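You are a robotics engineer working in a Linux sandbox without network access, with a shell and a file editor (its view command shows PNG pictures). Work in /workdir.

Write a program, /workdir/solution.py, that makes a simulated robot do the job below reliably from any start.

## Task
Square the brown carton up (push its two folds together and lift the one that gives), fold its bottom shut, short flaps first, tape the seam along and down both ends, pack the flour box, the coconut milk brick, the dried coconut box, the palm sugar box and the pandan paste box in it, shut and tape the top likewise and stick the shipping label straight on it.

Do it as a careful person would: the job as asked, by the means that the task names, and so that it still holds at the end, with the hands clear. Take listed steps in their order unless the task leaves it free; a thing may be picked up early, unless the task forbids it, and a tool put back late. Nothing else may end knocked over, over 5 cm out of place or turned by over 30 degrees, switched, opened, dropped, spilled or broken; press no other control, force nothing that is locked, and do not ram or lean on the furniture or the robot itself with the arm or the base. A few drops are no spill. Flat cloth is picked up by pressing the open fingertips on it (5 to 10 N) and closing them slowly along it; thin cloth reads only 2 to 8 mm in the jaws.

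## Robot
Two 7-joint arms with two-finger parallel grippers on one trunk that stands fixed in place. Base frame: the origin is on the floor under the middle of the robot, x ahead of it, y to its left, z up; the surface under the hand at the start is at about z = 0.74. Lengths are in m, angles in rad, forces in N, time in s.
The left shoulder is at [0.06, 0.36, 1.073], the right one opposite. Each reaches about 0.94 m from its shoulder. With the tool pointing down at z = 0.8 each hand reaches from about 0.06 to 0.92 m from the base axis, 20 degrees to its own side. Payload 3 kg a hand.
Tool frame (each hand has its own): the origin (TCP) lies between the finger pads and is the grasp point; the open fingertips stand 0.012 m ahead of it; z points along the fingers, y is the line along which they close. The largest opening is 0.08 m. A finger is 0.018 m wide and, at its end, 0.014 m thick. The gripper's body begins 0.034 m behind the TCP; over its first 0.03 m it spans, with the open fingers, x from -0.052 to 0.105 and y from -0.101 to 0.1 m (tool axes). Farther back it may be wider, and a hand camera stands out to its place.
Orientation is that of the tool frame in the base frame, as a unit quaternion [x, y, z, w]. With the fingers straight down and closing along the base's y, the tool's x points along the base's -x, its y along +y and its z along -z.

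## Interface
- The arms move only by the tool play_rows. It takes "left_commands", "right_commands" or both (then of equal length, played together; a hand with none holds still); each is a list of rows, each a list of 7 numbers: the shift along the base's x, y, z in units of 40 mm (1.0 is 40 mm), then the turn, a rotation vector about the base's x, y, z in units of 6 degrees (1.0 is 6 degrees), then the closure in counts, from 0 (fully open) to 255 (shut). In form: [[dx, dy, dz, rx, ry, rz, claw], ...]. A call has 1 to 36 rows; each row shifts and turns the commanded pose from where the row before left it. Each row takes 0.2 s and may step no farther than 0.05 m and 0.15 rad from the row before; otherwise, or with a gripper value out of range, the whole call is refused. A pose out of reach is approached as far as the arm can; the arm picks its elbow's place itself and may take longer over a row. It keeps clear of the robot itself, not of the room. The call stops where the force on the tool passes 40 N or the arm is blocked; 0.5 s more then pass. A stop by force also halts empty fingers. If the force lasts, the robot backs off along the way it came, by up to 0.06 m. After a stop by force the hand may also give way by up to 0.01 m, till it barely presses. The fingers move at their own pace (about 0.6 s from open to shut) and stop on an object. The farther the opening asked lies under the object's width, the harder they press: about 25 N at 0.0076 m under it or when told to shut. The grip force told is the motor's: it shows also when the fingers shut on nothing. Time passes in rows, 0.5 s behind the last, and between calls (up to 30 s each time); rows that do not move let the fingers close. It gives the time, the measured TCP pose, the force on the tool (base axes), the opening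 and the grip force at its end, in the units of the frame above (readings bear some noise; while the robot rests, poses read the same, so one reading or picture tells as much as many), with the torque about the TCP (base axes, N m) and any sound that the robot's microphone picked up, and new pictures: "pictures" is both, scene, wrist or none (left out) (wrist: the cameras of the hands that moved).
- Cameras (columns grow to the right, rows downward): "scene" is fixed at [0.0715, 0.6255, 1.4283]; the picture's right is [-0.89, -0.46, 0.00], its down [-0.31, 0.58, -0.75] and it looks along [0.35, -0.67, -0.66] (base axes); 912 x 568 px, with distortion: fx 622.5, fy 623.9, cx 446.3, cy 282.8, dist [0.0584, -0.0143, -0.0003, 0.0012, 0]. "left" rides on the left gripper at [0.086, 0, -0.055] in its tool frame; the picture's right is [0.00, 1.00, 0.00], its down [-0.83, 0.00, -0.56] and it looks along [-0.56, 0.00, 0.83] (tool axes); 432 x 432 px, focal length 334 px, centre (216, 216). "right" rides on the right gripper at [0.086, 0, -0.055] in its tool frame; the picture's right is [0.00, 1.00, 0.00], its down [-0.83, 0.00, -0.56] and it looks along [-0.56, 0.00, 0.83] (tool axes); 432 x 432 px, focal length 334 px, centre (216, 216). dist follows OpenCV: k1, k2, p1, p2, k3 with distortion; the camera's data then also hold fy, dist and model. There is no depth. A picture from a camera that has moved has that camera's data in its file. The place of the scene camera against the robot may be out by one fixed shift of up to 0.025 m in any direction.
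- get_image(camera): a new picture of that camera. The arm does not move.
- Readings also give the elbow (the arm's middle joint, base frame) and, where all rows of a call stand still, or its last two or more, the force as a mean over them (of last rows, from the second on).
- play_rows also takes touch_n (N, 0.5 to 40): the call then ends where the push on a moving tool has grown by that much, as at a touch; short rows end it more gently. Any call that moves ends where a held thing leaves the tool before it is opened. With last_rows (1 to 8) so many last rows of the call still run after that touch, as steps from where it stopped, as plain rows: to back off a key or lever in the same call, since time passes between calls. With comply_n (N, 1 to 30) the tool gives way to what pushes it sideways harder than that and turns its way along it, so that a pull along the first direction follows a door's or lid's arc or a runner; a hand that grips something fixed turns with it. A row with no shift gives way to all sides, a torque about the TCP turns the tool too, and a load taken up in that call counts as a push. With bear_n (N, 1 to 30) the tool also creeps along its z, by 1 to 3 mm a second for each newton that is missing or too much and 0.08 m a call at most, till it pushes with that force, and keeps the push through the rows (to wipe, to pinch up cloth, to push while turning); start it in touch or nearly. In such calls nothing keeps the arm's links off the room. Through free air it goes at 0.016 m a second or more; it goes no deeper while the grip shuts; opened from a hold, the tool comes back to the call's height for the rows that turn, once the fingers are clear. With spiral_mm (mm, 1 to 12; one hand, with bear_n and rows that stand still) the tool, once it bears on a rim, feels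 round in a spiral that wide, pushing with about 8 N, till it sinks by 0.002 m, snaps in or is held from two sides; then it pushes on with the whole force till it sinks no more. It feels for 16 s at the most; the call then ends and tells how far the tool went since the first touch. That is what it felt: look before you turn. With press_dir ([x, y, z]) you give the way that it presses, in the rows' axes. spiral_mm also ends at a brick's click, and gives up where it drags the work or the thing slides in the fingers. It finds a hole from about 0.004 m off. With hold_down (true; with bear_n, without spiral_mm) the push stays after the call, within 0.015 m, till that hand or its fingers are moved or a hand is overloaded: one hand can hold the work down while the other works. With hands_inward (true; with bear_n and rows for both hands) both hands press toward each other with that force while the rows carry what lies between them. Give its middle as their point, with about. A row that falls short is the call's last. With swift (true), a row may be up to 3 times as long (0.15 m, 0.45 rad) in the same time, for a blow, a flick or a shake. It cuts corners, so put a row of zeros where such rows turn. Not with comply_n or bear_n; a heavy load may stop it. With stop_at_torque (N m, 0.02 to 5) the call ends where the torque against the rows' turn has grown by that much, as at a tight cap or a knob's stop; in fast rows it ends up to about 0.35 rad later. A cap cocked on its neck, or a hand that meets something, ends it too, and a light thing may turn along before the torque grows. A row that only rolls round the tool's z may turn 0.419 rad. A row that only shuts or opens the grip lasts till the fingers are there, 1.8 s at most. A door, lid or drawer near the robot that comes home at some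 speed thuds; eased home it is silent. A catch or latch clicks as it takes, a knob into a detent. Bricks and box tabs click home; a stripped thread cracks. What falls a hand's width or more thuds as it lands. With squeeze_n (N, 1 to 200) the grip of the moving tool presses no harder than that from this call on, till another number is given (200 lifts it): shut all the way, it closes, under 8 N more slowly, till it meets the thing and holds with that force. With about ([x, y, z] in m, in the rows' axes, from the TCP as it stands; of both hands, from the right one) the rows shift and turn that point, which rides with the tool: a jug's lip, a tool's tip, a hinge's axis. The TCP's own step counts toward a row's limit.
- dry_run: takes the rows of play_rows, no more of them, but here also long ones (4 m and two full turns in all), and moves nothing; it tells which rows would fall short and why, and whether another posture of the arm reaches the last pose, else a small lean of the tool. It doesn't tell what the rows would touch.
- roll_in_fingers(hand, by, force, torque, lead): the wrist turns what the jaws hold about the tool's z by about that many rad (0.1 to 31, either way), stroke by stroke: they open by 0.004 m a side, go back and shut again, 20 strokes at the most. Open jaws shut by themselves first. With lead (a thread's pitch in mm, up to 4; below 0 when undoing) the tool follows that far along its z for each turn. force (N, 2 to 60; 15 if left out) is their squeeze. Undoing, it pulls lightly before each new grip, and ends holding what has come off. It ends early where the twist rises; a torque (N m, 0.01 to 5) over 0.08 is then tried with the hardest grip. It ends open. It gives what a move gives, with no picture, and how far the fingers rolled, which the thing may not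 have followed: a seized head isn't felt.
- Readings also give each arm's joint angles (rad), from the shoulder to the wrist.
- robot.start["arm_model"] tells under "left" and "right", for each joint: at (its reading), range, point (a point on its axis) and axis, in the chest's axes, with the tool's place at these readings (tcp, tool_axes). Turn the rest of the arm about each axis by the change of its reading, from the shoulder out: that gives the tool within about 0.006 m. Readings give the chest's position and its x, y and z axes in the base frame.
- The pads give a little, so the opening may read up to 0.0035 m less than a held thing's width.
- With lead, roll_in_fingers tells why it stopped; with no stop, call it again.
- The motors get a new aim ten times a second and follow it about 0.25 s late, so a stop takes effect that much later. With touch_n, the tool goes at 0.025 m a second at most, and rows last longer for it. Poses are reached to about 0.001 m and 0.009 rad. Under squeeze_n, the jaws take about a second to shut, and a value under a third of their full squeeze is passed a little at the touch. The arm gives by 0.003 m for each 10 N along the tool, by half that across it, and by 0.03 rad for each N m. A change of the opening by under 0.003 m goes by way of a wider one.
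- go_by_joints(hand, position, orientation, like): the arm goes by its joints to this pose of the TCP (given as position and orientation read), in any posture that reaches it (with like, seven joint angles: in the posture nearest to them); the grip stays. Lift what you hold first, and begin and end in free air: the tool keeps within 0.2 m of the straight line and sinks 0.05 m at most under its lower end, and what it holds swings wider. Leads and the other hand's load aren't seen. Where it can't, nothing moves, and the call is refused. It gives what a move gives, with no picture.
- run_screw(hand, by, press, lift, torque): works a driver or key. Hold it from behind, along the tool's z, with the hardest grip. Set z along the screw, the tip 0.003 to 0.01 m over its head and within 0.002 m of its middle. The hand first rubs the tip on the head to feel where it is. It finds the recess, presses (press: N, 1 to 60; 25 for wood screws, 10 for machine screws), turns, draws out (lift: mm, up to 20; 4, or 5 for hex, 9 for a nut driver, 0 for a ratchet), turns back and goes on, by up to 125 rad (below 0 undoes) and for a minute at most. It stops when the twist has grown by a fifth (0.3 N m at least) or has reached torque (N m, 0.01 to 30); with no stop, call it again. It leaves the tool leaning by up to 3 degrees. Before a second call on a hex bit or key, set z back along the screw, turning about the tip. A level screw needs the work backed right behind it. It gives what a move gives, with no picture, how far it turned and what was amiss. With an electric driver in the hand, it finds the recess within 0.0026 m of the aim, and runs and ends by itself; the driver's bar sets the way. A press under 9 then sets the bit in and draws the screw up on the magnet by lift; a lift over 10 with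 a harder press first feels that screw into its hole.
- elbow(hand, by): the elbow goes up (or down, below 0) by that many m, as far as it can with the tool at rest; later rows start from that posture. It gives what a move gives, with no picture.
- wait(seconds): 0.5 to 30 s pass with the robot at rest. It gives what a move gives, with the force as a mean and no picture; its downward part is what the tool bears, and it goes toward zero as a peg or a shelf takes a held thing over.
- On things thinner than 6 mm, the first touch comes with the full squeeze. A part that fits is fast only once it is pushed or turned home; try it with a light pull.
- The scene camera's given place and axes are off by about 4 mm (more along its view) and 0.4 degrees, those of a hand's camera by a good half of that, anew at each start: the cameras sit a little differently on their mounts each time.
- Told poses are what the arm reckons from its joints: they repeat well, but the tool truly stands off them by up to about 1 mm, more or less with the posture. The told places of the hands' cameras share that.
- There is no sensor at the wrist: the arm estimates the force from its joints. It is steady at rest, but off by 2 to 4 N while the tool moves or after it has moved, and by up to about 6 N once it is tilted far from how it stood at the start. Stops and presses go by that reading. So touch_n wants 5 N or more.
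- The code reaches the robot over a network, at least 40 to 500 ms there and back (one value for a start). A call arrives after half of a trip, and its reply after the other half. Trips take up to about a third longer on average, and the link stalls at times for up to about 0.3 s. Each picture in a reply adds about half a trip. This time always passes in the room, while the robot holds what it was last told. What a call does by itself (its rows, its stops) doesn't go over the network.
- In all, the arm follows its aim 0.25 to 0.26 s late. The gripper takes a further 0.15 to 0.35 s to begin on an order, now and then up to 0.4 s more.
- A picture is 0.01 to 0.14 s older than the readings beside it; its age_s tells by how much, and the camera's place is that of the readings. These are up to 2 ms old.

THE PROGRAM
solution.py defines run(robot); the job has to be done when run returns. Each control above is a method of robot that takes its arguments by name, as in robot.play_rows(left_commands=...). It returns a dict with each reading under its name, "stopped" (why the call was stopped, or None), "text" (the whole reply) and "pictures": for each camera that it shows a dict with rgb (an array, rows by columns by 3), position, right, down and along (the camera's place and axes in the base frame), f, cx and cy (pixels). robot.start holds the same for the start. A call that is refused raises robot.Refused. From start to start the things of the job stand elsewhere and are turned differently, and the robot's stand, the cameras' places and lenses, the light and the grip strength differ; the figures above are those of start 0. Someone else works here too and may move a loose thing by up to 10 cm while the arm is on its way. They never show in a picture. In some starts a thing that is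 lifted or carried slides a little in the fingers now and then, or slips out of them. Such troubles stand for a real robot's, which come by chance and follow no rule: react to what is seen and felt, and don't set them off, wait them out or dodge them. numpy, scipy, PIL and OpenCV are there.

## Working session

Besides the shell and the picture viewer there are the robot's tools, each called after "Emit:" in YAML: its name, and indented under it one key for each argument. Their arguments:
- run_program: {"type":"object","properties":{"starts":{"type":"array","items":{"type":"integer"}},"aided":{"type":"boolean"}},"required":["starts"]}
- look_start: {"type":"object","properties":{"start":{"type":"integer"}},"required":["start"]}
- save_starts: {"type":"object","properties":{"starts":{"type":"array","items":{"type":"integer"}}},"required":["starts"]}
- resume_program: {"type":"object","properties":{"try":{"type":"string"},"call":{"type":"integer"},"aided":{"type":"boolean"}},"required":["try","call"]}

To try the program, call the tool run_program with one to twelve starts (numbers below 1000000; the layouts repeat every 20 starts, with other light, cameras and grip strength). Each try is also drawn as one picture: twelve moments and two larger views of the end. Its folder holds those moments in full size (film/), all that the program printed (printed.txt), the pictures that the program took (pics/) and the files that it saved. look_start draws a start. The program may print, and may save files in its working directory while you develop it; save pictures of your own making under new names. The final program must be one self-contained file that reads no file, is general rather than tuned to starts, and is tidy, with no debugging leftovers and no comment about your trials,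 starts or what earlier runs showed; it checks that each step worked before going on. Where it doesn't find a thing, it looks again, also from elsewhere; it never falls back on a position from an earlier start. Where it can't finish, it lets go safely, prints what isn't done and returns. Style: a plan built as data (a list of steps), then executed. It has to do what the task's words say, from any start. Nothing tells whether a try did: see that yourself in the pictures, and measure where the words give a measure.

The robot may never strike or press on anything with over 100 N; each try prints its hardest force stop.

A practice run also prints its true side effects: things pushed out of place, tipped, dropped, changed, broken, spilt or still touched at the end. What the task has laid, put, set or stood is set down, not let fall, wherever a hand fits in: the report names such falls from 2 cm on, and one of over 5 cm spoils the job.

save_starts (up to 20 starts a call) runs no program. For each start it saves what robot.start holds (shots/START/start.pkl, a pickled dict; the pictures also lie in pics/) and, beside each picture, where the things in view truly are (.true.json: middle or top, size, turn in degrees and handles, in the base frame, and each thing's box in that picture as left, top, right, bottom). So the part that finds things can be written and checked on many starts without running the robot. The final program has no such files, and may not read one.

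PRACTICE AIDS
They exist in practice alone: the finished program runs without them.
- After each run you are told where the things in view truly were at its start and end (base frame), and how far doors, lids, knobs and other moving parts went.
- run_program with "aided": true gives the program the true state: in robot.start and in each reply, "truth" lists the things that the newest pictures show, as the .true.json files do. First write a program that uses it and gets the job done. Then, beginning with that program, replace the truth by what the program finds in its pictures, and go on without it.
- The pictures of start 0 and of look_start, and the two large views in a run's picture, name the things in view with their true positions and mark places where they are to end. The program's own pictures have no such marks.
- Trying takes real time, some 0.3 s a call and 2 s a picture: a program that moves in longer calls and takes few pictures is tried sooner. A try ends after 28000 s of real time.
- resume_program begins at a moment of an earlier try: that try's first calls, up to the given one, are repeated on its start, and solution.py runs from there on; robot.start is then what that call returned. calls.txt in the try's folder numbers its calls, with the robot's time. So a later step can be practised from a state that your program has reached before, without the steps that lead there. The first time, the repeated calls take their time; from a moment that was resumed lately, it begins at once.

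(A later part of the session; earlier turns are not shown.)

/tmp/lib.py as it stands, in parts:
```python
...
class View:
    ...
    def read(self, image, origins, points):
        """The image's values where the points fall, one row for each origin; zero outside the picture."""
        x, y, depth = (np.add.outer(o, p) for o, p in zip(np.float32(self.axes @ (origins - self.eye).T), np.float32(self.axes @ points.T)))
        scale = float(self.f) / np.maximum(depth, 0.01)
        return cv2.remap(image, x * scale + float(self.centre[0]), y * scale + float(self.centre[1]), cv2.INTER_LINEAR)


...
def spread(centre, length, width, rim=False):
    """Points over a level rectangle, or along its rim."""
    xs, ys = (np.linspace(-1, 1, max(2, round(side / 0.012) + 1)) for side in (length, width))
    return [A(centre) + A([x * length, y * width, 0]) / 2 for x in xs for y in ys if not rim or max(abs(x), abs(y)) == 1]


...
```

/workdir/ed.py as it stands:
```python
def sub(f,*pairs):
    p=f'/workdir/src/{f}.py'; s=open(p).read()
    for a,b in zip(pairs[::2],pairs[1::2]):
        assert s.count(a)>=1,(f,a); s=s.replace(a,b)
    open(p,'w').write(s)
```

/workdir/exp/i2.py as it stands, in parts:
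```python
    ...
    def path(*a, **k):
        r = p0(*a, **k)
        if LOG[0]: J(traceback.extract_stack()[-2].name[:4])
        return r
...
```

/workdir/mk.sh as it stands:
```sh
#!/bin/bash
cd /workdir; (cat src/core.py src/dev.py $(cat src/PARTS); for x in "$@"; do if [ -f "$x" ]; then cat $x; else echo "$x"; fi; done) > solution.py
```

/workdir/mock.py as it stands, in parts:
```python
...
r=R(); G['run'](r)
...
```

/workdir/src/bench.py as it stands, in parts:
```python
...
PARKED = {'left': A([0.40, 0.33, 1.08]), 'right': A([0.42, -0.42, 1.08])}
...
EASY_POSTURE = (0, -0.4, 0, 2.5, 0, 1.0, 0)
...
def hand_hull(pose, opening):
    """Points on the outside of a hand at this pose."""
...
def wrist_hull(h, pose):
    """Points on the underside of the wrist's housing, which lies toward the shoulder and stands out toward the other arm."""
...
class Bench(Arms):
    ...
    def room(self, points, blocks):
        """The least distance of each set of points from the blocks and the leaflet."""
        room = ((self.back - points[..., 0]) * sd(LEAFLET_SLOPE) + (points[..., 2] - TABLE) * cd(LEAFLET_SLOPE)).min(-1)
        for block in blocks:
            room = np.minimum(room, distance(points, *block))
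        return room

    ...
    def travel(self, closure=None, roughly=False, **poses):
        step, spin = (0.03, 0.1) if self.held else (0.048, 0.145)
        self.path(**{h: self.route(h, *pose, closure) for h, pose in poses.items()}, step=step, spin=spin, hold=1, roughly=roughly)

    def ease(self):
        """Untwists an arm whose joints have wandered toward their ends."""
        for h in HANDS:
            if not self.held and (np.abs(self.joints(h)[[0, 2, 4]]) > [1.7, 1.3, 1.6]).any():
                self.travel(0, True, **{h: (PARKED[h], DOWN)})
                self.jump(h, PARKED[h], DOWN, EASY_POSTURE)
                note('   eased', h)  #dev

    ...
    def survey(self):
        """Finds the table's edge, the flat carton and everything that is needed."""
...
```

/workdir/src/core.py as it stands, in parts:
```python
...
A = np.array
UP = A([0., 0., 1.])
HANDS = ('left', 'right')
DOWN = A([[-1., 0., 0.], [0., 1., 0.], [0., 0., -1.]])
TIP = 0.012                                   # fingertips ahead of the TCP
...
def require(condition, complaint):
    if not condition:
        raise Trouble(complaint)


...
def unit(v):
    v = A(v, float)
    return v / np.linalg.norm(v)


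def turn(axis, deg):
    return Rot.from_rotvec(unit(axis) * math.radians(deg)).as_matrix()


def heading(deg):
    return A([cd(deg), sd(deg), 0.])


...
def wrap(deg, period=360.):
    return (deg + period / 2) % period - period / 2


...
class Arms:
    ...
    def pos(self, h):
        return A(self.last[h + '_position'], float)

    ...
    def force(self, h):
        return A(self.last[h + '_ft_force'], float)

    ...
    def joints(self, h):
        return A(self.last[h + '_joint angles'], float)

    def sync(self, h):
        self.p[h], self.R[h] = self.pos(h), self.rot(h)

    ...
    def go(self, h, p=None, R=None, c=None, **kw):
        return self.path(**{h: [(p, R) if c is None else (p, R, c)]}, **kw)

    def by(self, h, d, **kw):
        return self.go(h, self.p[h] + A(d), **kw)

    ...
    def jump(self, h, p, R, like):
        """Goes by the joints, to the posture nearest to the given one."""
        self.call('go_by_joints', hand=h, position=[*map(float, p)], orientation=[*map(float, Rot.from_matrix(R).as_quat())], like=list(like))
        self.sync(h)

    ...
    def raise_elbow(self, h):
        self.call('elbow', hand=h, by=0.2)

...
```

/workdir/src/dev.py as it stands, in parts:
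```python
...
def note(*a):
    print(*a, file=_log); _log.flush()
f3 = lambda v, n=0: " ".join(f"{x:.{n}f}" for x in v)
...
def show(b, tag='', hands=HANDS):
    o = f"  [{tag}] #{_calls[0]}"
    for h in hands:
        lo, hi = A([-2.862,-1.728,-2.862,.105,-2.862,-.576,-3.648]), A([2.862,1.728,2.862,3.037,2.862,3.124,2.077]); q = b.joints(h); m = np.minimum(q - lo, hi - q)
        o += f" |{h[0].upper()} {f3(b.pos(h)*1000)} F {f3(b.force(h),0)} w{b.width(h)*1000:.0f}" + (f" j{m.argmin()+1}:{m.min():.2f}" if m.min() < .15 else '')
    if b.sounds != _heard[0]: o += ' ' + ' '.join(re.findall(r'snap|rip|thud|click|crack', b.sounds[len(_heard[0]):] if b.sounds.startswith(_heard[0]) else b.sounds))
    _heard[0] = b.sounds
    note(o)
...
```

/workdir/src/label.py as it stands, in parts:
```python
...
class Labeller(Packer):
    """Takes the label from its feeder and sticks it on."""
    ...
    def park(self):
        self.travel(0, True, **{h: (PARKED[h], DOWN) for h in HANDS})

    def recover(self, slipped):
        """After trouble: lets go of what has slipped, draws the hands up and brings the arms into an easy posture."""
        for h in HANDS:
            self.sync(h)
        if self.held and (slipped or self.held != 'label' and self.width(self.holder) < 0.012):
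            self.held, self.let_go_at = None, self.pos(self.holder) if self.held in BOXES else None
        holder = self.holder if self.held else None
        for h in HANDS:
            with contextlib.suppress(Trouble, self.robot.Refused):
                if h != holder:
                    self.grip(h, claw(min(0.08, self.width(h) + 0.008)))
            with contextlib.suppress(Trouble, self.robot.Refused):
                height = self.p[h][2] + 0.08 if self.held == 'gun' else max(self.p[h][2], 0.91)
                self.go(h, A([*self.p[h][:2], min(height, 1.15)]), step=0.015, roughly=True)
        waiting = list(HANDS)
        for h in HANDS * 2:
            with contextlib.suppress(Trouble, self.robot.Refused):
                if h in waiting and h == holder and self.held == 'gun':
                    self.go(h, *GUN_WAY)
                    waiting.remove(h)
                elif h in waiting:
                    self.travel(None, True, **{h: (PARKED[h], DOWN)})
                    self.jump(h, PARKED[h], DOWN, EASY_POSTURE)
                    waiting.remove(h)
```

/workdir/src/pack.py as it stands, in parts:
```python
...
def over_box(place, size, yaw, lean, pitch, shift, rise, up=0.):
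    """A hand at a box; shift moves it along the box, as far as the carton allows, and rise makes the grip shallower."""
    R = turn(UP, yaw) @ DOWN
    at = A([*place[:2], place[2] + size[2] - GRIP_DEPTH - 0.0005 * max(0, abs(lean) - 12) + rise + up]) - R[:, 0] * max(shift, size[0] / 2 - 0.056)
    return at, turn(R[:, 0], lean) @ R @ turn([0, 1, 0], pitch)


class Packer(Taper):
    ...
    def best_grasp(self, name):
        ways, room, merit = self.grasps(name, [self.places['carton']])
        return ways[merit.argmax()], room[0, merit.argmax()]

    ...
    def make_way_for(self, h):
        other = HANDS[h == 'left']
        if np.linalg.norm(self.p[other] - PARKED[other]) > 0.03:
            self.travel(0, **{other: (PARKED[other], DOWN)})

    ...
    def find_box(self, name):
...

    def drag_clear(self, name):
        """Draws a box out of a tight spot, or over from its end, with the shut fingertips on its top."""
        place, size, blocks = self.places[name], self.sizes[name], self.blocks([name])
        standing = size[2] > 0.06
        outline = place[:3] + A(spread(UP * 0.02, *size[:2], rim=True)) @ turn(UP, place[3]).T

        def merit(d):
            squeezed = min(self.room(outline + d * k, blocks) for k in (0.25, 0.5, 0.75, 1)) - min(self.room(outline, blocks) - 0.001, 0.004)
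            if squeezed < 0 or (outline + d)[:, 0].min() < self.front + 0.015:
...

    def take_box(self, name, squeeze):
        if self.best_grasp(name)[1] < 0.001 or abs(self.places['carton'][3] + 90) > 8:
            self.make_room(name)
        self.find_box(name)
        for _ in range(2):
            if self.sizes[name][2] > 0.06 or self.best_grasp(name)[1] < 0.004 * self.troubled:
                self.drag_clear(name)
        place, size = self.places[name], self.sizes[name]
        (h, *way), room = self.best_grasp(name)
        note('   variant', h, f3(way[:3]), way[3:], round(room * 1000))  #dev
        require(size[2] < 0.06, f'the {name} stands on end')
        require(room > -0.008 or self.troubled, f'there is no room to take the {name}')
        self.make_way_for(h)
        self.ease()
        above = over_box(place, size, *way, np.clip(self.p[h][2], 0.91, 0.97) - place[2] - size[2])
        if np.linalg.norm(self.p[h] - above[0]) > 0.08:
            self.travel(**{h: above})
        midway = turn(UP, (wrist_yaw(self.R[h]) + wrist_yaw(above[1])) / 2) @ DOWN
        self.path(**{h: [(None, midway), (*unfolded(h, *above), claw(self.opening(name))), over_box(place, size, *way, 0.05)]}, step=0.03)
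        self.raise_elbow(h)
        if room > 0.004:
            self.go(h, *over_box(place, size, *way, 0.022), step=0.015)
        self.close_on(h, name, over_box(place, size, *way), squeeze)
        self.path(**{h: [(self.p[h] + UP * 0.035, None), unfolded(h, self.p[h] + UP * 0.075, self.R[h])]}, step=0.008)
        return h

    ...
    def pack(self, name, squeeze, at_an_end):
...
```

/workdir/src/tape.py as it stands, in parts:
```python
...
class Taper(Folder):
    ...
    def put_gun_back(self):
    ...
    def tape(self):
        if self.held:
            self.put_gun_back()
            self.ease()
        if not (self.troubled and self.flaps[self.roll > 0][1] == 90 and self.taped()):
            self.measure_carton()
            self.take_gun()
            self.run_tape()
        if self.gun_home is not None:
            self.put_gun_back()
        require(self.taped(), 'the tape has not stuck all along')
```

Emit:
run_program:
  starts: [3,19,15,11,1]
  aided: true

```text
start 3: the program ran to its end; ended at 138 s after 61 calls; force stops 1, the hardest at 40 N; side effects: none; picture: runs/075_start3/film.png
truly, at the start (base frame, m): brown carton middle [0.433, -0.05, 0.742], turned -90.0 degrees; flour box middle [0.314, 0.239, 0.76], turned -96.0 degrees; brown carton inside top [0.388, -0.05, 0.828], turned -90.0 degrees; coconut milk brick middle [0.622, 0.135, 0.758], turned 12.0 degrees; dried coconut box middle [0.621, -0.005, 0.759], turned -92.0 degrees; palm sugar box middle [0.613, -0.292, 0.757], turned 107.0 degrees; pandan paste box middle [0.458, 0.262, 0.757], turned -138.0 degrees; shipping label middle [0.553, 0.24, 0.815], turned -90.0 degrees; carton leaflet middle [0.782, -0.135, 0.873], turned -90.0 degrees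; brown carton back top flap middle [0.527, -0.22, 0.752], turned to 0.0 degrees (shut 90.0, open 0.0); label feeder middle [0.579, 0.24, 0.777], turned -90.0 degrees; brown carton back wall middle [0.433, -0.22, 0.752], turned to 178.0 degrees (shut 90.0, open 0.0); brown carton front top flap middle [0.527, -0.05, 0.742], turned to 0.0 degrees (shut 90.0, open 0.0); wooden pusher middle [0.453, 0.375, 0.781], turned -90.0 degrees; brown carton left top flap middle [0.523, -0.015, 0.749], turned to 0.0 degrees (shut 90.0, open 0.0); red tape gun middle [0.462, -0.476, 0.769], turned 10.0 degrees
truly, at the end (base frame, m): brown carton middle [0.433, -0.05, 0.742], turned -90.0 degrees; flour box middle [0.314, 0.239, 0.76], turned -96.0 degrees; brown carton inside top [0.388, -0.05, 0.828], turned -90.0 degrees; coconut milk brick middle [0.625, 0.133, 0.758], turned 12.0 degrees; dried coconut box middle [0.621, -0.005, 0.759], turned -92.0 degrees; palm sugar box middle [0.613, -0.292, 0.757], turned 107.0 degrees; pandan paste box middle [0.458, 0.262, 0.757], turned -138.0 degrees; shipping label middle [0.553, 0.24, 0.815], turned -90.0 degrees; red tape gun middle [0.461, -0.472, 0.769], turned 11.0 degrees; red checked napkin middle [0.455, -0.714, 0.763], its own corners [[0.455, -0.619, 0.741], [0.555, -0.677, 0.741], [0.485, -0.764, 0.744], [0.365, -0.698, 0.741]], 19% lying open; brown carton right wall middle [0.433, -0.255, 0.745], turned to 2.0 degrees (shut 90.0, open 0.0); wooden pusher middle [0.453, 0.375, 0.781], turned -90.0 degrees; brown carton right top flap middle [0.523, -0.255, 0.745], turned to -0.0 degrees (shut 90.0, open 0.0); brown carton back wall middle [0.433, -0.22, 0.752], turned to 178.0 degrees (shut 90.0, open 0.0); brown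 carton back bottom flap middle [0.339, -0.22, 0.752], turned to 0.0 degrees (shut 90.0, open 0.0); crank handle middle [0.34, 0.426, 0.753], turned 0.0 degrees
truly, parts that move: brown carton back top flap turns from 90 (shut) to 0 (open) degrees: 0 at the start, 0 to 0 on the way, 0 at the end; brown carton back wall turns from 90 (shut) to 0 (open) degrees: 178 at the start, 178 to 178 on the way, 178 at the end; brown carton front top flap turns from 90 (shut) to 0 (open) degrees: 0 at the start, 0 to 0 on the way, 0 at the end; brown carton left top flap turns from 90 (shut) to 0 (open) degrees: 0 at the start, 0 to 0 on the way, 0 at the end; brown carton back bottom flap turns from 90 (shut) to 0 (open) degrees: 0 at the start, 0 to 0 on the way, 0 at the end; brown carton left wall turns from 90 (shut) to 0 (open) degrees: 2 at the start, 2 to 2 on the way, 2 at the end; brown carton front bottom flap turns from 90 (shut) to 0 (open) degrees: 0 at the start, 0 to 0 on the way, 0 at the end; brown carton left bottom flap turns from 90 (shut) to 0 (open) degrees: 0 at the start, 0 to 0 on the way, 0 at the end

start 19: the program ran to its end; ended at 139 s after 56 calls; force stops 0; side effects: none; picture: runs/075_start19/film.png
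truly, at the start (base frame, m): brown carton middle [0.428, -0.069, 0.742], turned -78.0 degrees; flour box middle [0.382, 0.12, 0.76], turned 167.0 degrees; brown carton inside top [0.384, -0.078, 0.828], turned -78.0 degrees; coconut milk brick middle [0.344, 0.301, 0.758], turned -98.0 degrees; dried coconut box middle [0.618, 0.044, 0.759], turned 98.0 degrees; palm sugar box middle [0.639, -0.223, 0.757], turned 92.0 degrees; pandan paste box middle [0.47, 0.244, 0.757], turned 116.0 degrees; shipping label middle [0.575, 0.264, 0.815], turned -104.0 degrees; label feeder middle [0.6, 0.257, 0.777], turned -104.0 degrees; wooden pusher middle [0.453, 0.375, 0.781], turned -90.0 degrees; brown carton back top flap middle [0.555, -0.215, 0.752], turned to 0.0 degrees (shut 90.0, open 0.0); carton leaflet middle [0.779, -0.113, 0.873], turned -90.0 degrees; brown carton back wall middle [0.464, -0.235, 0.752], turned to 178.0 degrees (shut 90.0, open 0.0); red tape gun middle [0.494, -0.42, 0.769], turned 9.0 degrees; crank handle middle [0.34, 0.426, 0.753], turned 0.0 degrees; grater frame middle [0.523, 0.61, 0.812], turned -90.0 degrees
truly, at the end (base frame, m): brown carton middle [0.428, -0.069, 0.742], turned -78.0 degrees; flour box middle [0.382, 0.12, 0.76], turned 167.0 degrees; brown carton inside top [0.384, -0.078, 0.828], turned -78.0 degrees; coconut milk brick middle [0.344, 0.301, 0.758], turned -98.0 degrees; dried coconut box middle [0.618, 0.044, 0.759], turned 98.0 degrees; palm sugar box middle [0.632, -0.222, 0.757], turned 92.0 degrees; pandan paste box middle [0.47, 0.244, 0.757], turned 116.0 degrees; shipping label middle [0.575, 0.264, 0.815], turned -104.0 degrees; red tape gun middle [0.493, -0.419, 0.769], turned 10.0 degrees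; brown carton right bottom flap middle [0.383, -0.288, 0.745], turned to -0.0 degrees (shut 90.0, open 0.0); brown carton right wall middle [0.471, -0.27, 0.745], turned to 2.0 degrees (shut 90.0, open 0.0); brown carton back bottom flap middle [0.372, -0.255, 0.752], turned to 0.0 degrees (shut 90.0, open 0.0); brown carton back wall middle [0.463, -0.235, 0.752], turned to 178.0 degrees (shut 90.0, open 0.0); brown carton back top flap middle [0.555, -0.215, 0.752], turned to 0.0 degrees (shut 90.0, open 0.0); wooden pusher middle [0.453, 0.375, 0.781], turned -90.0 degrees; label feeder middle [0.6, 0.257, 0.777], turned -104.0 degrees
truly, parts that move: brown carton back top flap turns from 90 (shut) to 0 (open) degrees: 0 at the start, 0 to 0 on the way, 0 at the end; brown carton back wall turns from 90 (shut) to 0 (open) degrees: 178 at the start, 178 to 178 on the way, 178 at the end; brown carton left wall turns from 90 (shut) to 0 (open) degrees: 2 at the start, 2 to 2 on the way, 2 at the end; brown carton left bottom flap turns from 90 (shut) to 0 (open) degrees: 0 at the start, 0 to 0 on the way, 0 at the end; brown carton front bottom flap turns from 90 (shut) to 0 (open) degrees: 0 at the start, 0 to 0 on the way, 0 at the end; brown carton back bottom flap turns from 90 (shut) to 0 (open) degrees: 0 at the start, 0 to 0 on the way, 0 at the end; brown carton left top flap turns from 90 (shut) to 0 (open) degrees: 0 at the start, 0 to 0 on the way, 0 at the end; brown carton front top flap turns from 90 (shut) to 0 (open) degrees: 0 at the start, 0 to 0 on the way, 0 at the end

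start 15: the program ran to its end; ended at 145 s after 58 calls; force stops 0; side effects: none; picture: runs/075_start15/film.png
truly, at the start (base frame, m): brown carton middle [0.422, 0.001, 0.742], turned -88.0 degrees; flour box middle [0.41, 0.194, 0.76], turned -149.0 degrees; brown carton inside top [0.378, -0.001, 0.828], turned -88.0 degrees; coconut milk brick middle [0.4, 0.323, 0.758], turned -96.0 degrees; dried coconut box middle [0.61, 0.089, 0.759], turned -82.0 degrees; palm sugar box middle [0.668, -0.136, 0.757], turned -88.0 degrees; pandan paste box middle [0.599, 0.252, 0.757], turned 89.0 degrees; shipping label middle [0.688, 0.222, 0.815], turned -88.0 degrees; brown carton back top flap middle [0.522, -0.166, 0.752], turned to 0.0 degrees (shut 90.0, open 0.0); wooden pusher middle [0.503, 0.425, 0.781], turned -90.0 degrees; brown carton right top flap middle [0.519, -0.201, 0.745], turned to -0.0 degrees (shut 90.0, open 0.0); carton leaflet middle [0.822, -0.096, 0.873], turned -91.0 degrees; brown carton front top flap middle [0.516, 0.004, 0.742], turned to 0.0 degrees (shut 90.0, open 0.0); brown carton back wall middle [0.428, -0.169, 0.752], turned to 178.0 degrees (shut 90.0, open 0.0); brown carton left top flap middle [0.511, 0.039, 0.749], turned to 0.0 degrees (shut 90.0, open 0.0); brown carton right wall middle [0.429, -0.204, 0.745], turned to 2.0 degrees (shut 90.0, open 0.0)
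truly, at the end (base frame, m): brown carton middle [0.422, 0.001, 0.742], turned -88.0 degrees; flour box middle [0.41, 0.194, 0.76], turned -149.0 degrees; coconut milk brick middle [0.4, 0.323, 0.758], turned -96.0 degrees; dried coconut box middle [0.61, 0.089, 0.759], turned -82.0 degrees; palm sugar box middle [0.668, -0.136, 0.757], turned -88.0 degrees; pandan paste box middle [0.592, 0.253, 0.757], turned 90.0 degrees; shipping label middle [0.688, 0.222, 0.815], turned -88.0 degrees; red tape gun middle [0.487, -0.377, 0.769], turned 11.0 degrees; brown carton right wall middle [0.429, -0.204, 0.745], turned to 2.0 degrees (shut 90.0, open 0.0); brown carton right bottom flap middle [0.339, -0.207, 0.745], turned to -0.0 degrees (shut 90.0, open 0.0); brown carton right top flap middle [0.519, -0.201, 0.745], turned to -0.0 degrees (shut 90.0, open 0.0); brown carton back wall middle [0.428, -0.169, 0.752], turned to 178.0 degrees (shut 90.0, open 0.0); brown carton back bottom flap middle [0.334, -0.172, 0.752], turned to 0.0 degrees (shut 90.0, open 0.0); brown carton back top flap middle [0.522, -0.166, 0.752], turned to 0.0 degrees (shut 90.0, open 0.0); wooden pusher middle [0.503, 0.425, 0.781], turned -90.0 degrees; crank handle middle [0.391, 0.476, 0.753], turned 0.0 degrees
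truly, parts that move: brown carton back top flap turns from 90 (shut) to 0 (open) degrees: 0 at the start, 0 to 0 on the way, 0 at the end; brown carton right top flap turns from 90 (shut) to 0 (open) degrees: -0 at the start, -0 to -0 on the way, -0 at the end; brown carton front top flap turns from 90 (shut) to 0 (open) degrees: 0 at the start, 0 to 0 on the way, 0 at the end; brown carton back wall turns from 90 (shut) to 0 (open) degrees: 178 at the start, 178 to 178 on the way, 178 at the end; brown carton left top flap turns from 90 (shut) to 0 (open) degrees: 0 at the start, 0 to 0 on the way, 0 at the end; brown carton right wall turns from 90 (shut) to 0 (open) degrees: 2 at the start, 2 to 2 on the way, 2 at the end; brown carton back bottom flap turns from 90 (shut) to 0 (open) degrees: 0 at the start, 0 to 0 on the way, 0 at the end; brown carton left wall turns from 90 (shut) to 0 (open) degrees: 2 at the start, 2 to 2 on the way, 2 at the end

start 11: the program ran to its end; ended at 131 s after 56 calls; force stops 0; side effects: none; picture: runs/075_start11/film.png
truly, at the start (base frame, m): flour box middle [0.471, 0.083, 0.76], turned 179.0 degrees; brown carton inside top [0.409, -0.099, 0.828], turned -82.0 degrees; coconut milk brick middle [0.412, 0.171, 0.758], turned -177.0 degrees; dried coconut box middle [0.667, -0.128, 0.759], turned 86.0 degrees; palm sugar box middle [0.673, -0.342, 0.757], turned -172.0 degrees; pandan paste box middle [0.545, 0.182, 0.757], turned -120.0 degrees; shipping label middle [0.694, 0.182, 0.815], turned -116.0 degrees; label feeder middle [0.717, 0.17, 0.777], turned -116.0 degrees; wooden pusher middle [0.503, 0.325, 0.781], turned -90.0 degrees; brown carton back wall middle [0.477, -0.261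, 0.752], turned to 178.0 degrees (shut 90.0, open 0.0); brown carton back top flap middle [0.57, -0.248, 0.752], turned to 0.0 degrees (shut 90.0, open 0.0); brown carton right wall middle [0.482, -0.296, 0.745], turned to 2.0 degrees (shut 90.0, open 0.0); brown carton right top flap middle [0.571, -0.283, 0.745], turned to -0.0 degrees (shut 90.0, open 0.0); brown carton back bottom flap middle [0.384, -0.274, 0.752], turned to 0.0 degrees (shut 90.0, open 0.0); brown carton right bottom flap middle [0.393, -0.308, 0.745], turned to -0.0 degrees (shut 90.0, open 0.0); brown carton front top flap middle [0.546, -0.08, 0.742], turned to 0.0 degrees (shut 90.0, open 0.0)
truly, at the end (base frame, m): brown carton middle [0.453, -0.093, 0.742], turned -82.0 degrees; flour box middle [0.464, 0.098, 0.76], turned 179.0 degrees; coconut milk brick middle [0.412, 0.171, 0.758], turned -177.0 degrees; dried coconut box middle [0.667, -0.128, 0.759], turned 86.0 degrees; palm sugar box middle [0.673, -0.342, 0.757], turned -172.0 degrees; pandan paste box middle [0.545, 0.182, 0.757], turned -120.0 degrees; shipping label middle [0.694, 0.182, 0.815], turned -116.0 degrees; red tape gun middle [0.488, -0.51, 0.769], turned 8.0 degrees; brown carton right bottom flap middle [0.393, -0.308, 0.745], turned to -0.0 degrees (shut 90.0, open 0.0); red checked napkin middle [0.505, -0.764, 0.763], its own corners [[0.505, -0.67, 0.741], [0.605, -0.727, 0.741], [0.534, -0.814, 0.744], [0.414, -0.749, 0.741]], 19% lying open; brown carton right wall middle [0.482, -0.296, 0.745], turned to 2.0 degrees (shut 90.0, open 0.0); brown carton back bottom flap middle [0.384, -0.274, 0.752], turned to 0.0 degrees (shut 90.0, open 0.0); wooden pusher middle [0.503, 0.325, 0.781], turned -90.0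 degrees; brown carton back wall middle [0.477, -0.261, 0.752], turned to 178.0 degrees (shut 90.0, open 0.0); crank handle middle [0.391, 0.376, 0.753], turned 0.0 degrees; brown carton right top flap middle [0.571, -0.283, 0.745], turned to -0.0 degrees (shut 90.0, open 0.0)
truly, parts that move: brown carton back wall turns from 90 (shut) to 0 (open) degrees: 178 at the start, 178 to 178 on the way, 178 at the end; brown carton back top flap turns from 90 (shut) to 0 (open) degrees: 0 at the start, 0 to 0 on the way, 0 at the end; brown carton right wall turns from 90 (shut) to 0 (open) degrees: 2 at the start, 2 to 2 on the way, 2 at the end; brown carton right top flap turns from 90 (shut) to 0 (open) degrees: -0 at the start, -0 to -0 on the way, -0 at the end; brown carton back bottom flap turns from 90 (shut) to 0 (open) degrees: 0 at the start, 0 to 0 on the way, 0 at the end; brown carton right bottom flap turns from 90 (shut) to 0 (open) degrees: -0 at the start, -0 to -0 on the way, -0 at the end; brown carton front top flap turns from 90 (shut) to 0 (open) degrees: 0 at the start, 0 to 0 on the way, 0 at the end; brown carton left bottom flap turns from 90 (shut) to 0 (open) degrees: 0 at the start, 0 to 0 on the way, 0 at the end

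start 1: the program ran to its end; ended at 113 s after 45 calls; force stops 0; side effects: none; picture: runs/075_start1/film.png
truly, at the start (base frame, m): brown carton middle [0.393, -0.028, 0.742], turned -77.0 degrees; flour box middle [0.439, 0.188, 0.76], turned 25.0 degrees; brown carton inside top [0.349, -0.037, 0.828], turned -77.0 degrees; coconut milk brick middle [0.408, 0.327, 0.758], turned -126.0 degrees; dried coconut box middle [0.617, -0.024, 0.759], turned -64.0 degrees; palm sugar box middle [0.624, -0.247, 0.757], turned 1.0 degrees; pandan paste box middle [0.576, 0.156, 0.757], turned 167.0 degrees; shipping label middle [0.62, 0.295, 0.815], turned -74.0 degrees; label feeder middle [0.645, 0.302, 0.777], turned -74.0 degrees; brown carton back wall middle [0.431, -0.193, 0.752], turned to 178.0 degrees (shut 90.0, open 0.0); brown carton back top flap middle [0.522, -0.172, 0.752], turned to 0.0 degrees (shut 90.0, open 0.0); brown carton back bottom flap middle [0.339, -0.214, 0.752], turned to 0.0 degrees (shut 90.0, open 0.0); red tape gun middle [0.457, -0.384, 0.769], turned 11.0 degrees; wooden pusher middle [0.453, 0.425, 0.781], turned -90.0 degrees; brown carton front top flap middle [0.484, -0.007, 0.742], turned to 0.0 degrees (shut 90.0, open 0.0); brown carton left top flap middle [0.473, 0.027, 0.749], turned to 0.0 degrees (shut 90.0, open 0.0)
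truly, at the end (base frame, m): brown carton middle [0.393, -0.028, 0.742], turned -77.0 degrees; flour box middle [0.439, 0.188, 0.76], turned 25.0 degrees; brown carton inside top [0.349, -0.037, 0.828], turned -77.0 degrees; coconut milk brick middle [0.408, 0.327, 0.758], turned -126.0 degrees; dried coconut box middle [0.617, -0.024, 0.759], turned -64.0 degrees; palm sugar box middle [0.624, -0.247, 0.757], turned 1.0 degrees; pandan paste box middle [0.576, 0.156, 0.757], turned 167.0 degrees; shipping label middle [0.62, 0.295, 0.815], turned -74.0 degrees; red tape gun middle [0.472, -0.387, 0.769], turned 11.0 degrees; brown carton right bottom flap middle [0.351, -0.247, 0.745], turned to -0.0 degrees (shut 90.0, open 0.0); brown carton right wall middle [0.438, -0.228, 0.745], turned to 2.0 degrees (shut 90.0, open 0.0); brown carton back bottom flap middle [0.339, -0.214, 0.752], turned to 0.0 degrees (shut 90.0, open 0.0); brown carton back wall middle [0.431, -0.193, 0.752], turned to 178.0 degrees (shut 90.0, open 0.0); brown carton right top flap middle [0.526, -0.207, 0.745], turned to -0.0 degrees (shut 90.0, open 0.0); red checked napkin middle [0.455, -0.664, 0.763], its own corners [[0.455, -0.569, 0.741], [0.555, -0.627, 0.741], [0.485, -0.714, 0.744], [0.365, -0.648, 0.741]], 19% lying open; brown carton back top flap middle [0.522, -0.172, 0.752], turned to 0.0 degrees (shut 90.0, open 0.0)
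truly, parts that move: brown carton back wall turns from 90 (shut) to 0 (open) degrees: 178 at the start, 178 to 178 on the way, 178 at the end; brown carton back top flap turns from 90 (shut) to 0 (open) degrees: 0 at the start, 0 to 0 on the way, 0 at the end; brown carton back bottom flap turns from 90 (shut) to 0 (open) degrees: 0 at the start, 0 to 0 on the way, 0 at the end; brown carton front top flap turns from 90 (shut) to 0 (open) degrees: 0 at the start, 0 to 0 on the way, 0 at the end; brown carton left top flap turns from 90 (shut) to 0 (open) degrees: 0 at the start, 0 to 0 on the way, 0 at the end; brown carton left wall turns from 90 (shut) to 0 (open) degrees: 2 at the start, 2 to 2 on the way, 2 at the end; brown carton left bottom flap turns from 90 (shut) to 0 (open) degrees: 0 at the start, 0 to 0 on the way, 0 at the end; brown carton right wall turns from 90 (shut) to 0 (open) degrees: 2 at the start, 2 to 2 on the way, 2 at the end
```

```bash
cd /workdir; for d in $(ls -dv runs/075*); do echo == $d; sed -n '/^   label/,$p' $d/log.txt | grep -v "STOPPED.*as was asked\|gun down\|gun gripped" | tail -n +2 | cut -c1-130 | awk '/ J /{n++; if (n%7==2||n%7==4||n%7==3) next} {print}'; tail -3 $d/printed.txt | grep Error | cut -c1-200; done
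```

```text
== runs/075_start1
   J trav 415 -408 921 q -0.05 -0.30 -0.09 2.84 -0.05 0.59 -0.28
   gun 1.42 @ 368 -418 11 err -0.1 1.1 -0.1 z 29 (s5)
   J go 431 -416 865 q 0.20 -0.03 -0.14 2.82 1.42 0.04 -1.54
   J go 431 -416 865 q 0.20 -0.03 -0.14 2.82 1.42 0.04 -1.54
   J take 580 -500 1201 q 0.02 -0.39 -0.32 2.36 0.60 0.55 -2.38
    dry [' ok', ' ok', ' ok']
   J trav 412 -410 922 q -0.08 -0.31 -0.07 2.85 -0.04 0.59 -0.30
   gun 1.52 @ 384 -419 11 err 1.5 0.7 -0.0 z 29 (s7)
   J go 431 -415 866 q 0.24 -0.03 -0.18 2.82 1.44 0.04 -1.56
   J go 430 -415 866 q 0.24 -0.03 -0.18 2.81 1.49 0.04 -1.61
   J take 578 -501 1202 q 0.04 -0.40 -0.34 2.36 0.59 0.55 -2.37
    dry [' ok', ' ok', ' ok']
== runs/075_start3
   coconut m 1.14 @ 622 135 11 err 0.2 -0.0 -0.6 z 18 (s5)
   drag left 20 -22 (15, 0, 0) -6 10 10
  [on top] #13 |L 622 135 788 F 0 -0 -0 w0
STOPPED stopped in row 4 (left hand): the force on the tool passed its limit at 40 N (the readings are from after the stop); the c
TROUBLE ['drag_clear:1424', 'path:1790', 'path:170'] stopped in row 4 (left hand): the force on the tool passed its limit at 40 N 
  [trouble] #14 |L 626 130 789 F -0 1 1 w14 |R 420 -420 1080 F 1 1 2 w80
   room after -6
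   J trav 419 -500 921 q -0.14 -0.22 -0.25 2.76 -0.09 0.60 -0.49
   gun 1.43 @ 372 -509 11 err -0.5 -0.1 0.9 z 29 (s6)
   J go 413 -501 866 q 0.78 -0.11 -1.04 2.86 1.04 0.06 -1.49
   J go 412 -501 866 q 0.80 -0.11 -1.06 2.85 1.06 0.06 -1.51
   J take 579 -500 1200 q 0.44 -0.50 -0.70 2.40 0.22 0.47 -2.12
    dry [' ok', ' ok', ' ok']
   J trav 417 -500 920 q -0.15 -0.22 -0.24 2.76 -0.09 0.60 -0.50
   gun 1.43 @ 372 -508 11 err -0.9 -0.1 1.2 z 29 (s8)
   J go 411 -500 864 q 0.81 -0.11 -1.07 2.86 1.04 0.06 -1.51
   J go 411 -500 865 q 0.81 -0.12 -1.07 2.86 1.04 0.06 -1.51
   J take 578 -499 1200 q 0.42 -0.50 -0.68 2.40 0.24 0.47 -2.13
    dry [' ok', ' ok', ' ok']
== runs/075_start11
   flour box 1.08 @ 470 83 -1 err -0.6 -0.2 0.0 z 20 (s5)
   drag left -15 26 (15, 0, 0) 12 12 10
  [on top] #13 |L 470 82 792 F -0 0 2 w0
  [dragged] #14 |L 456 109 791 F 2 -3 3 w0
   flour box 1.12 @ 464 98 -1 err -0.1 0.0 -0.5 z 20 (s6)
   room after 6
   J trav 442 -533 920 q -0.15 -0.12 -0.28 2.65 -0.06 0.61 -0.49
   gun 1.34 @ 396 -540 7 err -3.3 0.5 0.3 z 29 (s7)
   J go 436 -535 865 q 0.10 0.03 -0.42 2.73 1.18 0.17 -1.59
   J go 436 -535 865 q 0.10 0.03 -0.42 2.73 1.19 0.17 -1.59
   J take 579 -500 1200 q 0.34 -0.46 -0.60 2.39 0.35 0.49 -2.21
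    dry [' ok', ' ok', ' ok']
   J trav 442 -533 921 q -0.14 -0.12 -0.29 2.65 -0.06 0.61 -0.51
   gun 1.34 @ 395 -540 8 err -2.9 -0.1 0.6 z 29 (s9)
   J go 437 -534 866 q 0.15 0.03 -0.47 2.73 1.16 0.17 -1.57
   J go 436 -534 867 q 0.15 0.03 -0.47 2.73 1.17 0.17 -1.58
   J take 581 -499 1202 q 0.37 -0.47 -0.63 2.38 0.30 0.48 -2.17
    dry [' ok', ' ok', ' ok']
== runs/075_start15
      tipped? (0.034, 0.034, 0.085) 0.52
   pandan pa 0.80 @ 599 252 88 err 0.1 -0.1 -0.5 z 17 (s5)
   drag left -55 1 (15, 8, 0) 3 11 9
  [on top] #13 |L 598 254 788 F -0 0 1 w0
  [dragged] #14 |L 544 255 786 F -1 0 -1 w0
      tipped? (0.034, 0.034, 0.085) 0.48
   pandan pa 0.69 @ 592 252 90 err -0.4 -0.7 -0.0 z 17 (s6)
      tipped? (0.034, 0.034, 0.085) 0.5
   pandan pa 0.74 @ 592 252 90 err -0.4 -0.7 -0.0 z 17 (s7)
   room after 7
   J trav 443 -403 920 q -0.05 -0.21 -0.07 2.76 -0.03 0.59 -0.29
   gun 1.36 @ 397 -413 11 err -2.4 0.6 0.3 z 29 (s8)
   J go 436 -406 866 q 0.11 -0.02 -0.02 2.81 1.44 0.04 -1.54
   J go 436 -406 865 q 0.11 -0.02 -0.02 2.80 1.45 0.04 -1.55
   J take 579 -499 1200 q -0.01 -0.38 -0.28 2.36 0.62 0.57 -2.40
    dry [' ok', ' ok', ' ok']
   J trav 442 -406 921 q -0.02 -0.22 -0.10 2.76 -0.02 0.60 -0.30
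   gun 1.36 @ 396 -412 11 err -3.4 0.0 0.3 z 29 (s10)
   J go 435 -404 864 q 0.15 -0.02 -0.06 2.81 1.43 0.04 -1.53
   J go 436 -405 867 q 0.14 -0.03 -0.06 2.81 1.40 0.04 -1.50
   J take 580 -500 1202 q 0.08 -0.40 -0.37 2.36 0.55 0.55 -2.34
    dry [' ok', ' ok', ' ok']
== runs/075_start19
      tipped? (0.07, 0.034, 0.052) 0.63
      tipped? (0.052, 0.034, 0.07) 0.56
   palm suga 0.84 @ 640 -222 92 err 0.6 0.8 -0.4 z 17 (s5)
   drag right -30 -1 (15, 0, 0) 5 12 10
  [on top] #13 |R 641 -222 786 F -0 1 1 w0
  [dragged] #14 |R 610 -223 786 F -1 1 3 w0
      tipped? (0.07, 0.034, 0.052) 0.61
      tipped? (0.052, 0.034, 0.07) 0.67
   palm suga 0.80 @ 633 -222 92 err 0.6 0.0 0.4 z 17 (s6)
   room after 12
   J trav 449 -444 921 q -0.08 -0.18 -0.14 2.72 -0.03 0.61 -0.36
   gun 1.33 @ 402 -452 10 err -1.6 0.0 0.5 z 29 (s7)
   J go 443 -446 866 q 0.31 -0.01 -0.36 2.79 1.29 0.07 -1.49
   J go 443 -446 866 q 0.31 -0.00 -0.36 2.79 1.31 0.08 -1.50
   J take 580 -500 1201 q 0.24 -0.43 -0.52 2.38 0.42 0.50 -2.25
    dry [' ok', ' ok', ' ok']
   J trav 448 -444 920 q -0.05 -0.18 -0.17 2.72 -0.06 0.60 -0.34
   gun 1.35 @ 403 -452 10 err -1.6 1.0 -0.1 z 29 (s9)
   J go 445 -445 865 q 0.28 0.01 -0.32 2.78 1.31 0.07 -1.51
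   J go 445 -445 864 q 0.28 0.01 -0.32 2.78 1.33 0.07 -1.52
   J take 580 -500 1201 q 0.25 -0.43 -0.52 2.38 0.43 0.50 -2.26
    dry [' ok', ' ok', ' ok']
```

```bash
cd /workdir; python3 - <<'EOF'
from ed import sub
s=open('src/pack.py').read()
a=s.index("    def drag_clear(self"); b=s.index("    def take_box(self")
s=s[:a]+'''    def push_clear(self, name):
        """Pushes a box out of a tight spot, or over from its end, with the shut fingers."""
        place, size, blocks = self.places[name], self.sizes[name], self.blocks([name])
        (h, *_), room_now = self.best_grasp(name)
        outline = place[:3] + A(spread(UP * 0.02, *size[:2], rim=True)) @ turn(UP, place[3]).T
        yaws = [yaw for yaw in wrap(place[3], 90) + A([-90, 0, 90]) if yaw > -105]
        attitudes = A(list(itertools.product(yaws, (0, -10, 10, -18, 18), (0, -12, 12))))

        def behind(quarter, attitude):
            n, R = heading(place[3] + 90 * quarter), over_box(place, size, *attitude, 0, 0)[1]
            ahead = max(R @ A([x, y, z]) @ n for x in (-0.009, 0.009) for y in (-0.016, 0.016) for z in (0, -0.015))
            return place[:3] + UP * (size[2] - 0.015) - n * (size[quarter % 2] / 2 + 0.005 + ahead) - R[:, 2] * TIP, R

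        def rated(quarter, length):
            d, poses = heading(place[3] + 90 * quarter) * length, [behind(quarter, attitude) for attitude in attitudes]
            clear = min(self.room(outline + d * k, blocks) for k in (0.25, 0.5, 0.75, 1)) > min(self.room(outline, blocks) - 0.002, 0.004)
            if not clear or (outline + d)[:, 0].min() < self.front + 0.015:
                return -1, d, None
            hulls = A([np.vstack([hand_hull(pose, 0), wrist_hull(h, pose)]) for pose in poses])
            hand_room = self.room(np.concatenate([hulls, hulls + d / 2, hulls + d], axis=1), blocks)
            ease = np.minimum(hand_room - 0.004, 0) - 0.000004 * (np.abs(attitudes[:, 0] - 20) + np.sum(attitudes[:, 1:] ** 2, axis=1))
            self.places[name] = place + [*d, 0]
            room, self.places[name] = self.best_grasp(name)[1], place
            return min(room, 0.012) - 0.04 * length + 2 * ease.max(), d, poses[ease.argmax()]

        standing = size[2] > 0.06
        pushes = itertools.product((1, 3), [0.08]) if standing else itertools.product(range(4), (0.025, 0.05, 0.075, 0.1))
        rating, d, pose = max((rated(*push) for push in pushes), key=lambda r: r[0])
        note('   push', h, f3(d[:2] * 1000), f3([room_now * 1000, rating * 1000]), pose and f3(Rot.from_matrix(pose[1] @ DOWN.T).as_euler('ZYX', True)))  #dev
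        if rating < (-0.01 if standing else room_now):
            return
        self.make_way_for(h)
        self.travel(255, **{h: (A([*pose[0][:2], 0.97]), pose[1])})
        self.raise_elbow(h)
        self.go(h, pose[0] + UP * 0.03, step=0.02, hold=2, squeeze_n=8)
        require(not self.go(h, pose[0], step=0.005, touch_n=8), f'there is no room to push the {name}')
        self.by(h, d + unit(d) * 0.005, step=0.005, touch_n=14)
        show(self, 'pushed clear', [h])  #dev
        self.path(**{h: [(self.p[h] - unit(d) * 0.004, None), (self.p[h] - unit(d) * 0.004 + UP * 0.06, None)]}, step=0.015)
        self.places[name] = place + [*d, 0]
        self.find_box(name)

'''+s[b:]
s=s.replace("self.drag_clear(name)","self.push_clear(name)")
open('src/pack.py','w').write(s)
sub('bench','''    def ease(self):
        """Untwists an arm whose joints have wandered toward their ends."""
        for h in HANDS:
            if not self.held and (np.abs(self.joints(h)[[0, 2, 4]]) > [1.7, 1.3, 1.6]).any():
                self.travel(0, True, **{h: (PARKED[h], DOWN)})
                self.jump(h, PARKED[h], DOWN, EASY_POSTURE)
''','''    def untwist(self, h):
        self.travel(None if self.held else 0, True, **{h: (PARKED[h], DOWN)})
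        self.jump(h, PARKED[h], DOWN, EASY_POSTURE)

    def ease(self):
        """Untwists an arm whose joints have wandered toward their ends."""
        for h in HANDS:
            if not self.held and (np.abs(self.joints(h)[[0, 2, 4]]) > [1.7, 1.3, 1.6]).any():
                self.untwist(h)
''')
sub('label','''                    self.travel(None, True, **{h: (PARKED[h], DOWN)})
                    self.jump(h, PARKED[h], DOWN, EASY_POSTURE)
''','''                    self.untwist(h)
''')
sub('tape','''            self.put_gun_back()
            self.ease()
''','''            self.put_gun_back()
        self.untwist('right')
''')
EOF
sed -i 's/drag_clear/push_clear/' exp/i2.py; ./mk.sh "LIMIT[:]=[200,600]" exp/i2.py; for L in 3 19 15 8 2 13; do (echo "LAY=$L"; cat mock.py) | python3 - 2>&1 | tail -3; grep "  push \|room after\|TROUBLE" /tmp/mock_start$L/log.txt | cut -c1-150; done
```

```text
   push left 5 -24 -3 -17 104 -12 -10
   room after -3
   push right -1 25 -2 -2 2 0 0
   room after -2
   push left 1 50 3 9 -1 -12 0
   room after 12
   push left 72 -19 3 5 75 -12 0
   room after 9
   push right -26 -97 4 8 -15 0 0
   room after 12
   push left 42 91 5 3 -25 -12 -0
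   room after 5
```

```bash
cd /workdir; grep -A2 -E "variant .* (-[0-9]+|0|1)$" runs/0{68,69,70,71}_*/log.txt | grep -v "^--" | cut -c6-150 | sed 's/log.txt//' | head -24; ls -d runs/0{68,69,70}_* | tr '\n' ' '
```

```text
068_start15/:   variant right 92 6 8 [0, 0] -1
068_start15/-STOPPED stopped in row 9 (right hand): the arm was blocked (forearm on something outside); the commanded pose is now the meas
068_start15/-TROUBLE ['pack:1393', 'take_box:1322', 'go:180', 'path:167'] stopped in row 9 (right hand): the arm was blocked (forearm on s
068_start3/:   variant left 11 -6 8 [0, 0.006] -6
068_start3/-STOPPED stopped in row 3 (left hand): the force on the tool changed by as much as was asked; the commanded pose now lies on th
068_start3/-TROUBLE ['pack:1393', 'take_box:1323', 'require:581'] something is in the way of the coconut milk brick
071_start10/:   variant right -95 -6 14 [0, 0] -5
071_start10/-  [gripped] #299 |L 401 329 1080 F 2 -1 0 w80 |R 633 -126 770 F 0 1 -0 w54
071_start10/-  [in] #305 |L 401 329 1080 F 0 -1 -1 w80 |R 400 -27 827 F -1 -0 -2 w53
071_start15/:   variant right -88 -6 14 [0, 0] -4
071_start15/-  [gripped] #296 |L 402 331 1079 F -1 -0 0 w80 |R 667 -136 772 F 1 2 -0 w53
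071_start15/-  [in] #302 |L 402 331 1079 F 0 -1 -0 w80 |R 440 -25 829 F 2 2 -1 w53
071_start17/:   variant left 90 6 8 [0.012, 0] -10
071_start17/-STOPPED stopped in row 27 (left hand): the force on the tool passed its limit at 40 N (the readings are from after the stop);
071_start17/-TROUBLE ['pack:1522', 'take_box:1393', 'path:167'] stopped in row 27 (left hand): the force on the tool passed its limit at 4
071_start17/:   variant left 90 6 8 [0.012, 0] -10
071_start17/-STOPPED stopped in row 27 (left hand): the force on the tool passed its limit at 40 N (the readings are from after the stop);
071_start17/-TROUBLE ['pack:1522', 'take_box:1393', 'path:167'] stopped in row 27 (left hand): the force on the tool passed its limit at 4
071_start17/:   variant left 90 6 8 [0.012, 0] -10
071_start17/-STOPPED stopped in row 2 (left hand): the force on the tool changed by as much as was asked; the commanded pose now lies on t
071_start17/-TROUBLE ['pack:1522', 'take_box:1397', 'close_on:1373', 'require:593'] something is in the way of the pandan paste box
071_start6/:   variant left -5 18 8 [0, 0] -11
071_start6/-STOPPED stopped in row 7 (left hand): the force on the tool passed its limit at 40 N (the readings are from after the stop); t
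071_start6/-TROUBLE ['pack:1522', 'take_box:1393', 'path:167'] stopped in row 7 (left hand): the force on the tool passed its limit at 40 
runs/068_start0 runs/068_start1 runs/068_start10 runs/068_start15 runs/068_start19 runs/068_start2 runs/068_start3 runs/068_start5 runs/068_start8 runs/068_start9 runs/069_start11 runs/069_start13 runs/069_start28 runs/069_start4 runs/069_start48 runs/069_start6 runs/069_start7 runs/069_start8 runs/070_start18 
```

```bash
cd /workdir; cat > exp/i3.py <<'EOF'
def run(robot):
    b = Labeller(robot)
    b.survey(); b.park()
    def drag(name, h, d, depth, bear, back, yaw, pitch):
        place, size = b.find_box(name), b.sizes[name]
        R = turn(UP, yaw) @ DOWN; R = turn(np.cross(UP, unit(d)), pitch) @ R
        p = place[:3] + UP * (size[2] + 0.014 * abs(R[2, 1]) + 0.009 * abs(R[2, 0])) - R[:, 2] * TIP - unit(d) * back
        b.travel(255, **{h: (A([*p[:2], 0.93]), R)})
        b.go(h, p + UP * 0.012, step=0.02, hold=2, squeeze_n=8); f0 = b.force(h)
        b.go(h, p - UP * 0.008, step=0.002, touch_n=5); z = b.p[h][2] - p[2]
        if bear: b.by(h, d * 0, hold=4, bear_n=bear)
        else: b.by(h, -UP * depth, step=0.002, hold=2)
        f1 = b.force(h) - f0; z1 = b.pos(h)[2] - p[2]
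        if bear: b.sync(h)
        b.by(h, d, step=0.004, hold=2, **({'bear_n': bear} if bear else {})); f2 = b.force(h) - f0; b.sync(h)
        b.by(h, UP * 0.06, step=0.015)
        new = b.find_box(name)
        note('DRAG', name[:7], f3(d[:2] * 1000), depth, bear, back, yaw, pitch, '-> z', f3([z * 1000, z1 * 1000], 1), 'F', f3(f1), '/', f3(f2), 'moved', f3((new - place)[:2] * 1000), round(new[3] - place[3]))
    Y, X = A([0, .03, 0]), A([.03, 0, 0])
    for args in (('coconut milk brick', 'left', -Y, .003, 0, .012, 15, 0), ('coconut milk brick', 'left', -X, .003, 0, .02, 15, 0), ('coconut milk brick', 'left', -X, .005, 0, .02, 15, 0),
                 ('coconut milk brick', 'left', -X, 0, 7, .02, 15, 0), ('coconut milk brick', 'left', -Y, .003, 0, .01, 15, 10),
                 ('flour box', 'left', -Y, .003, 0, .02, 0, 0), ('flour box', 'left', X, .003, 0, .012, 0, 0), ('flour box', 'left', X, 0, 7, .012, 0, 10),
                 ('pandan paste box', 'left', -Y, .003, 0, .004, 0, 0), ('palm sugar box', 'right', -X, .003, 0, .012, 15, 0), ('palm sugar box', 'right', -Y, .003, 0, .012, 15, -10)):
        try: drag(*args)
        except (Trouble, robot.Refused) as e: note('DRAG', args, str(e)[:90]); b.recover(False)
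        if args[0][:4] == 'pand': b.park()
EOF
./mk.sh "LIMIT[:]=[200,600]" exp/i3.py; (echo "LAY=3"; cat mock.py) | python3 - 2>&1 | tail -3; grep -c DRAG /tmp/mock_start3/log.txt
```

```text
11
```

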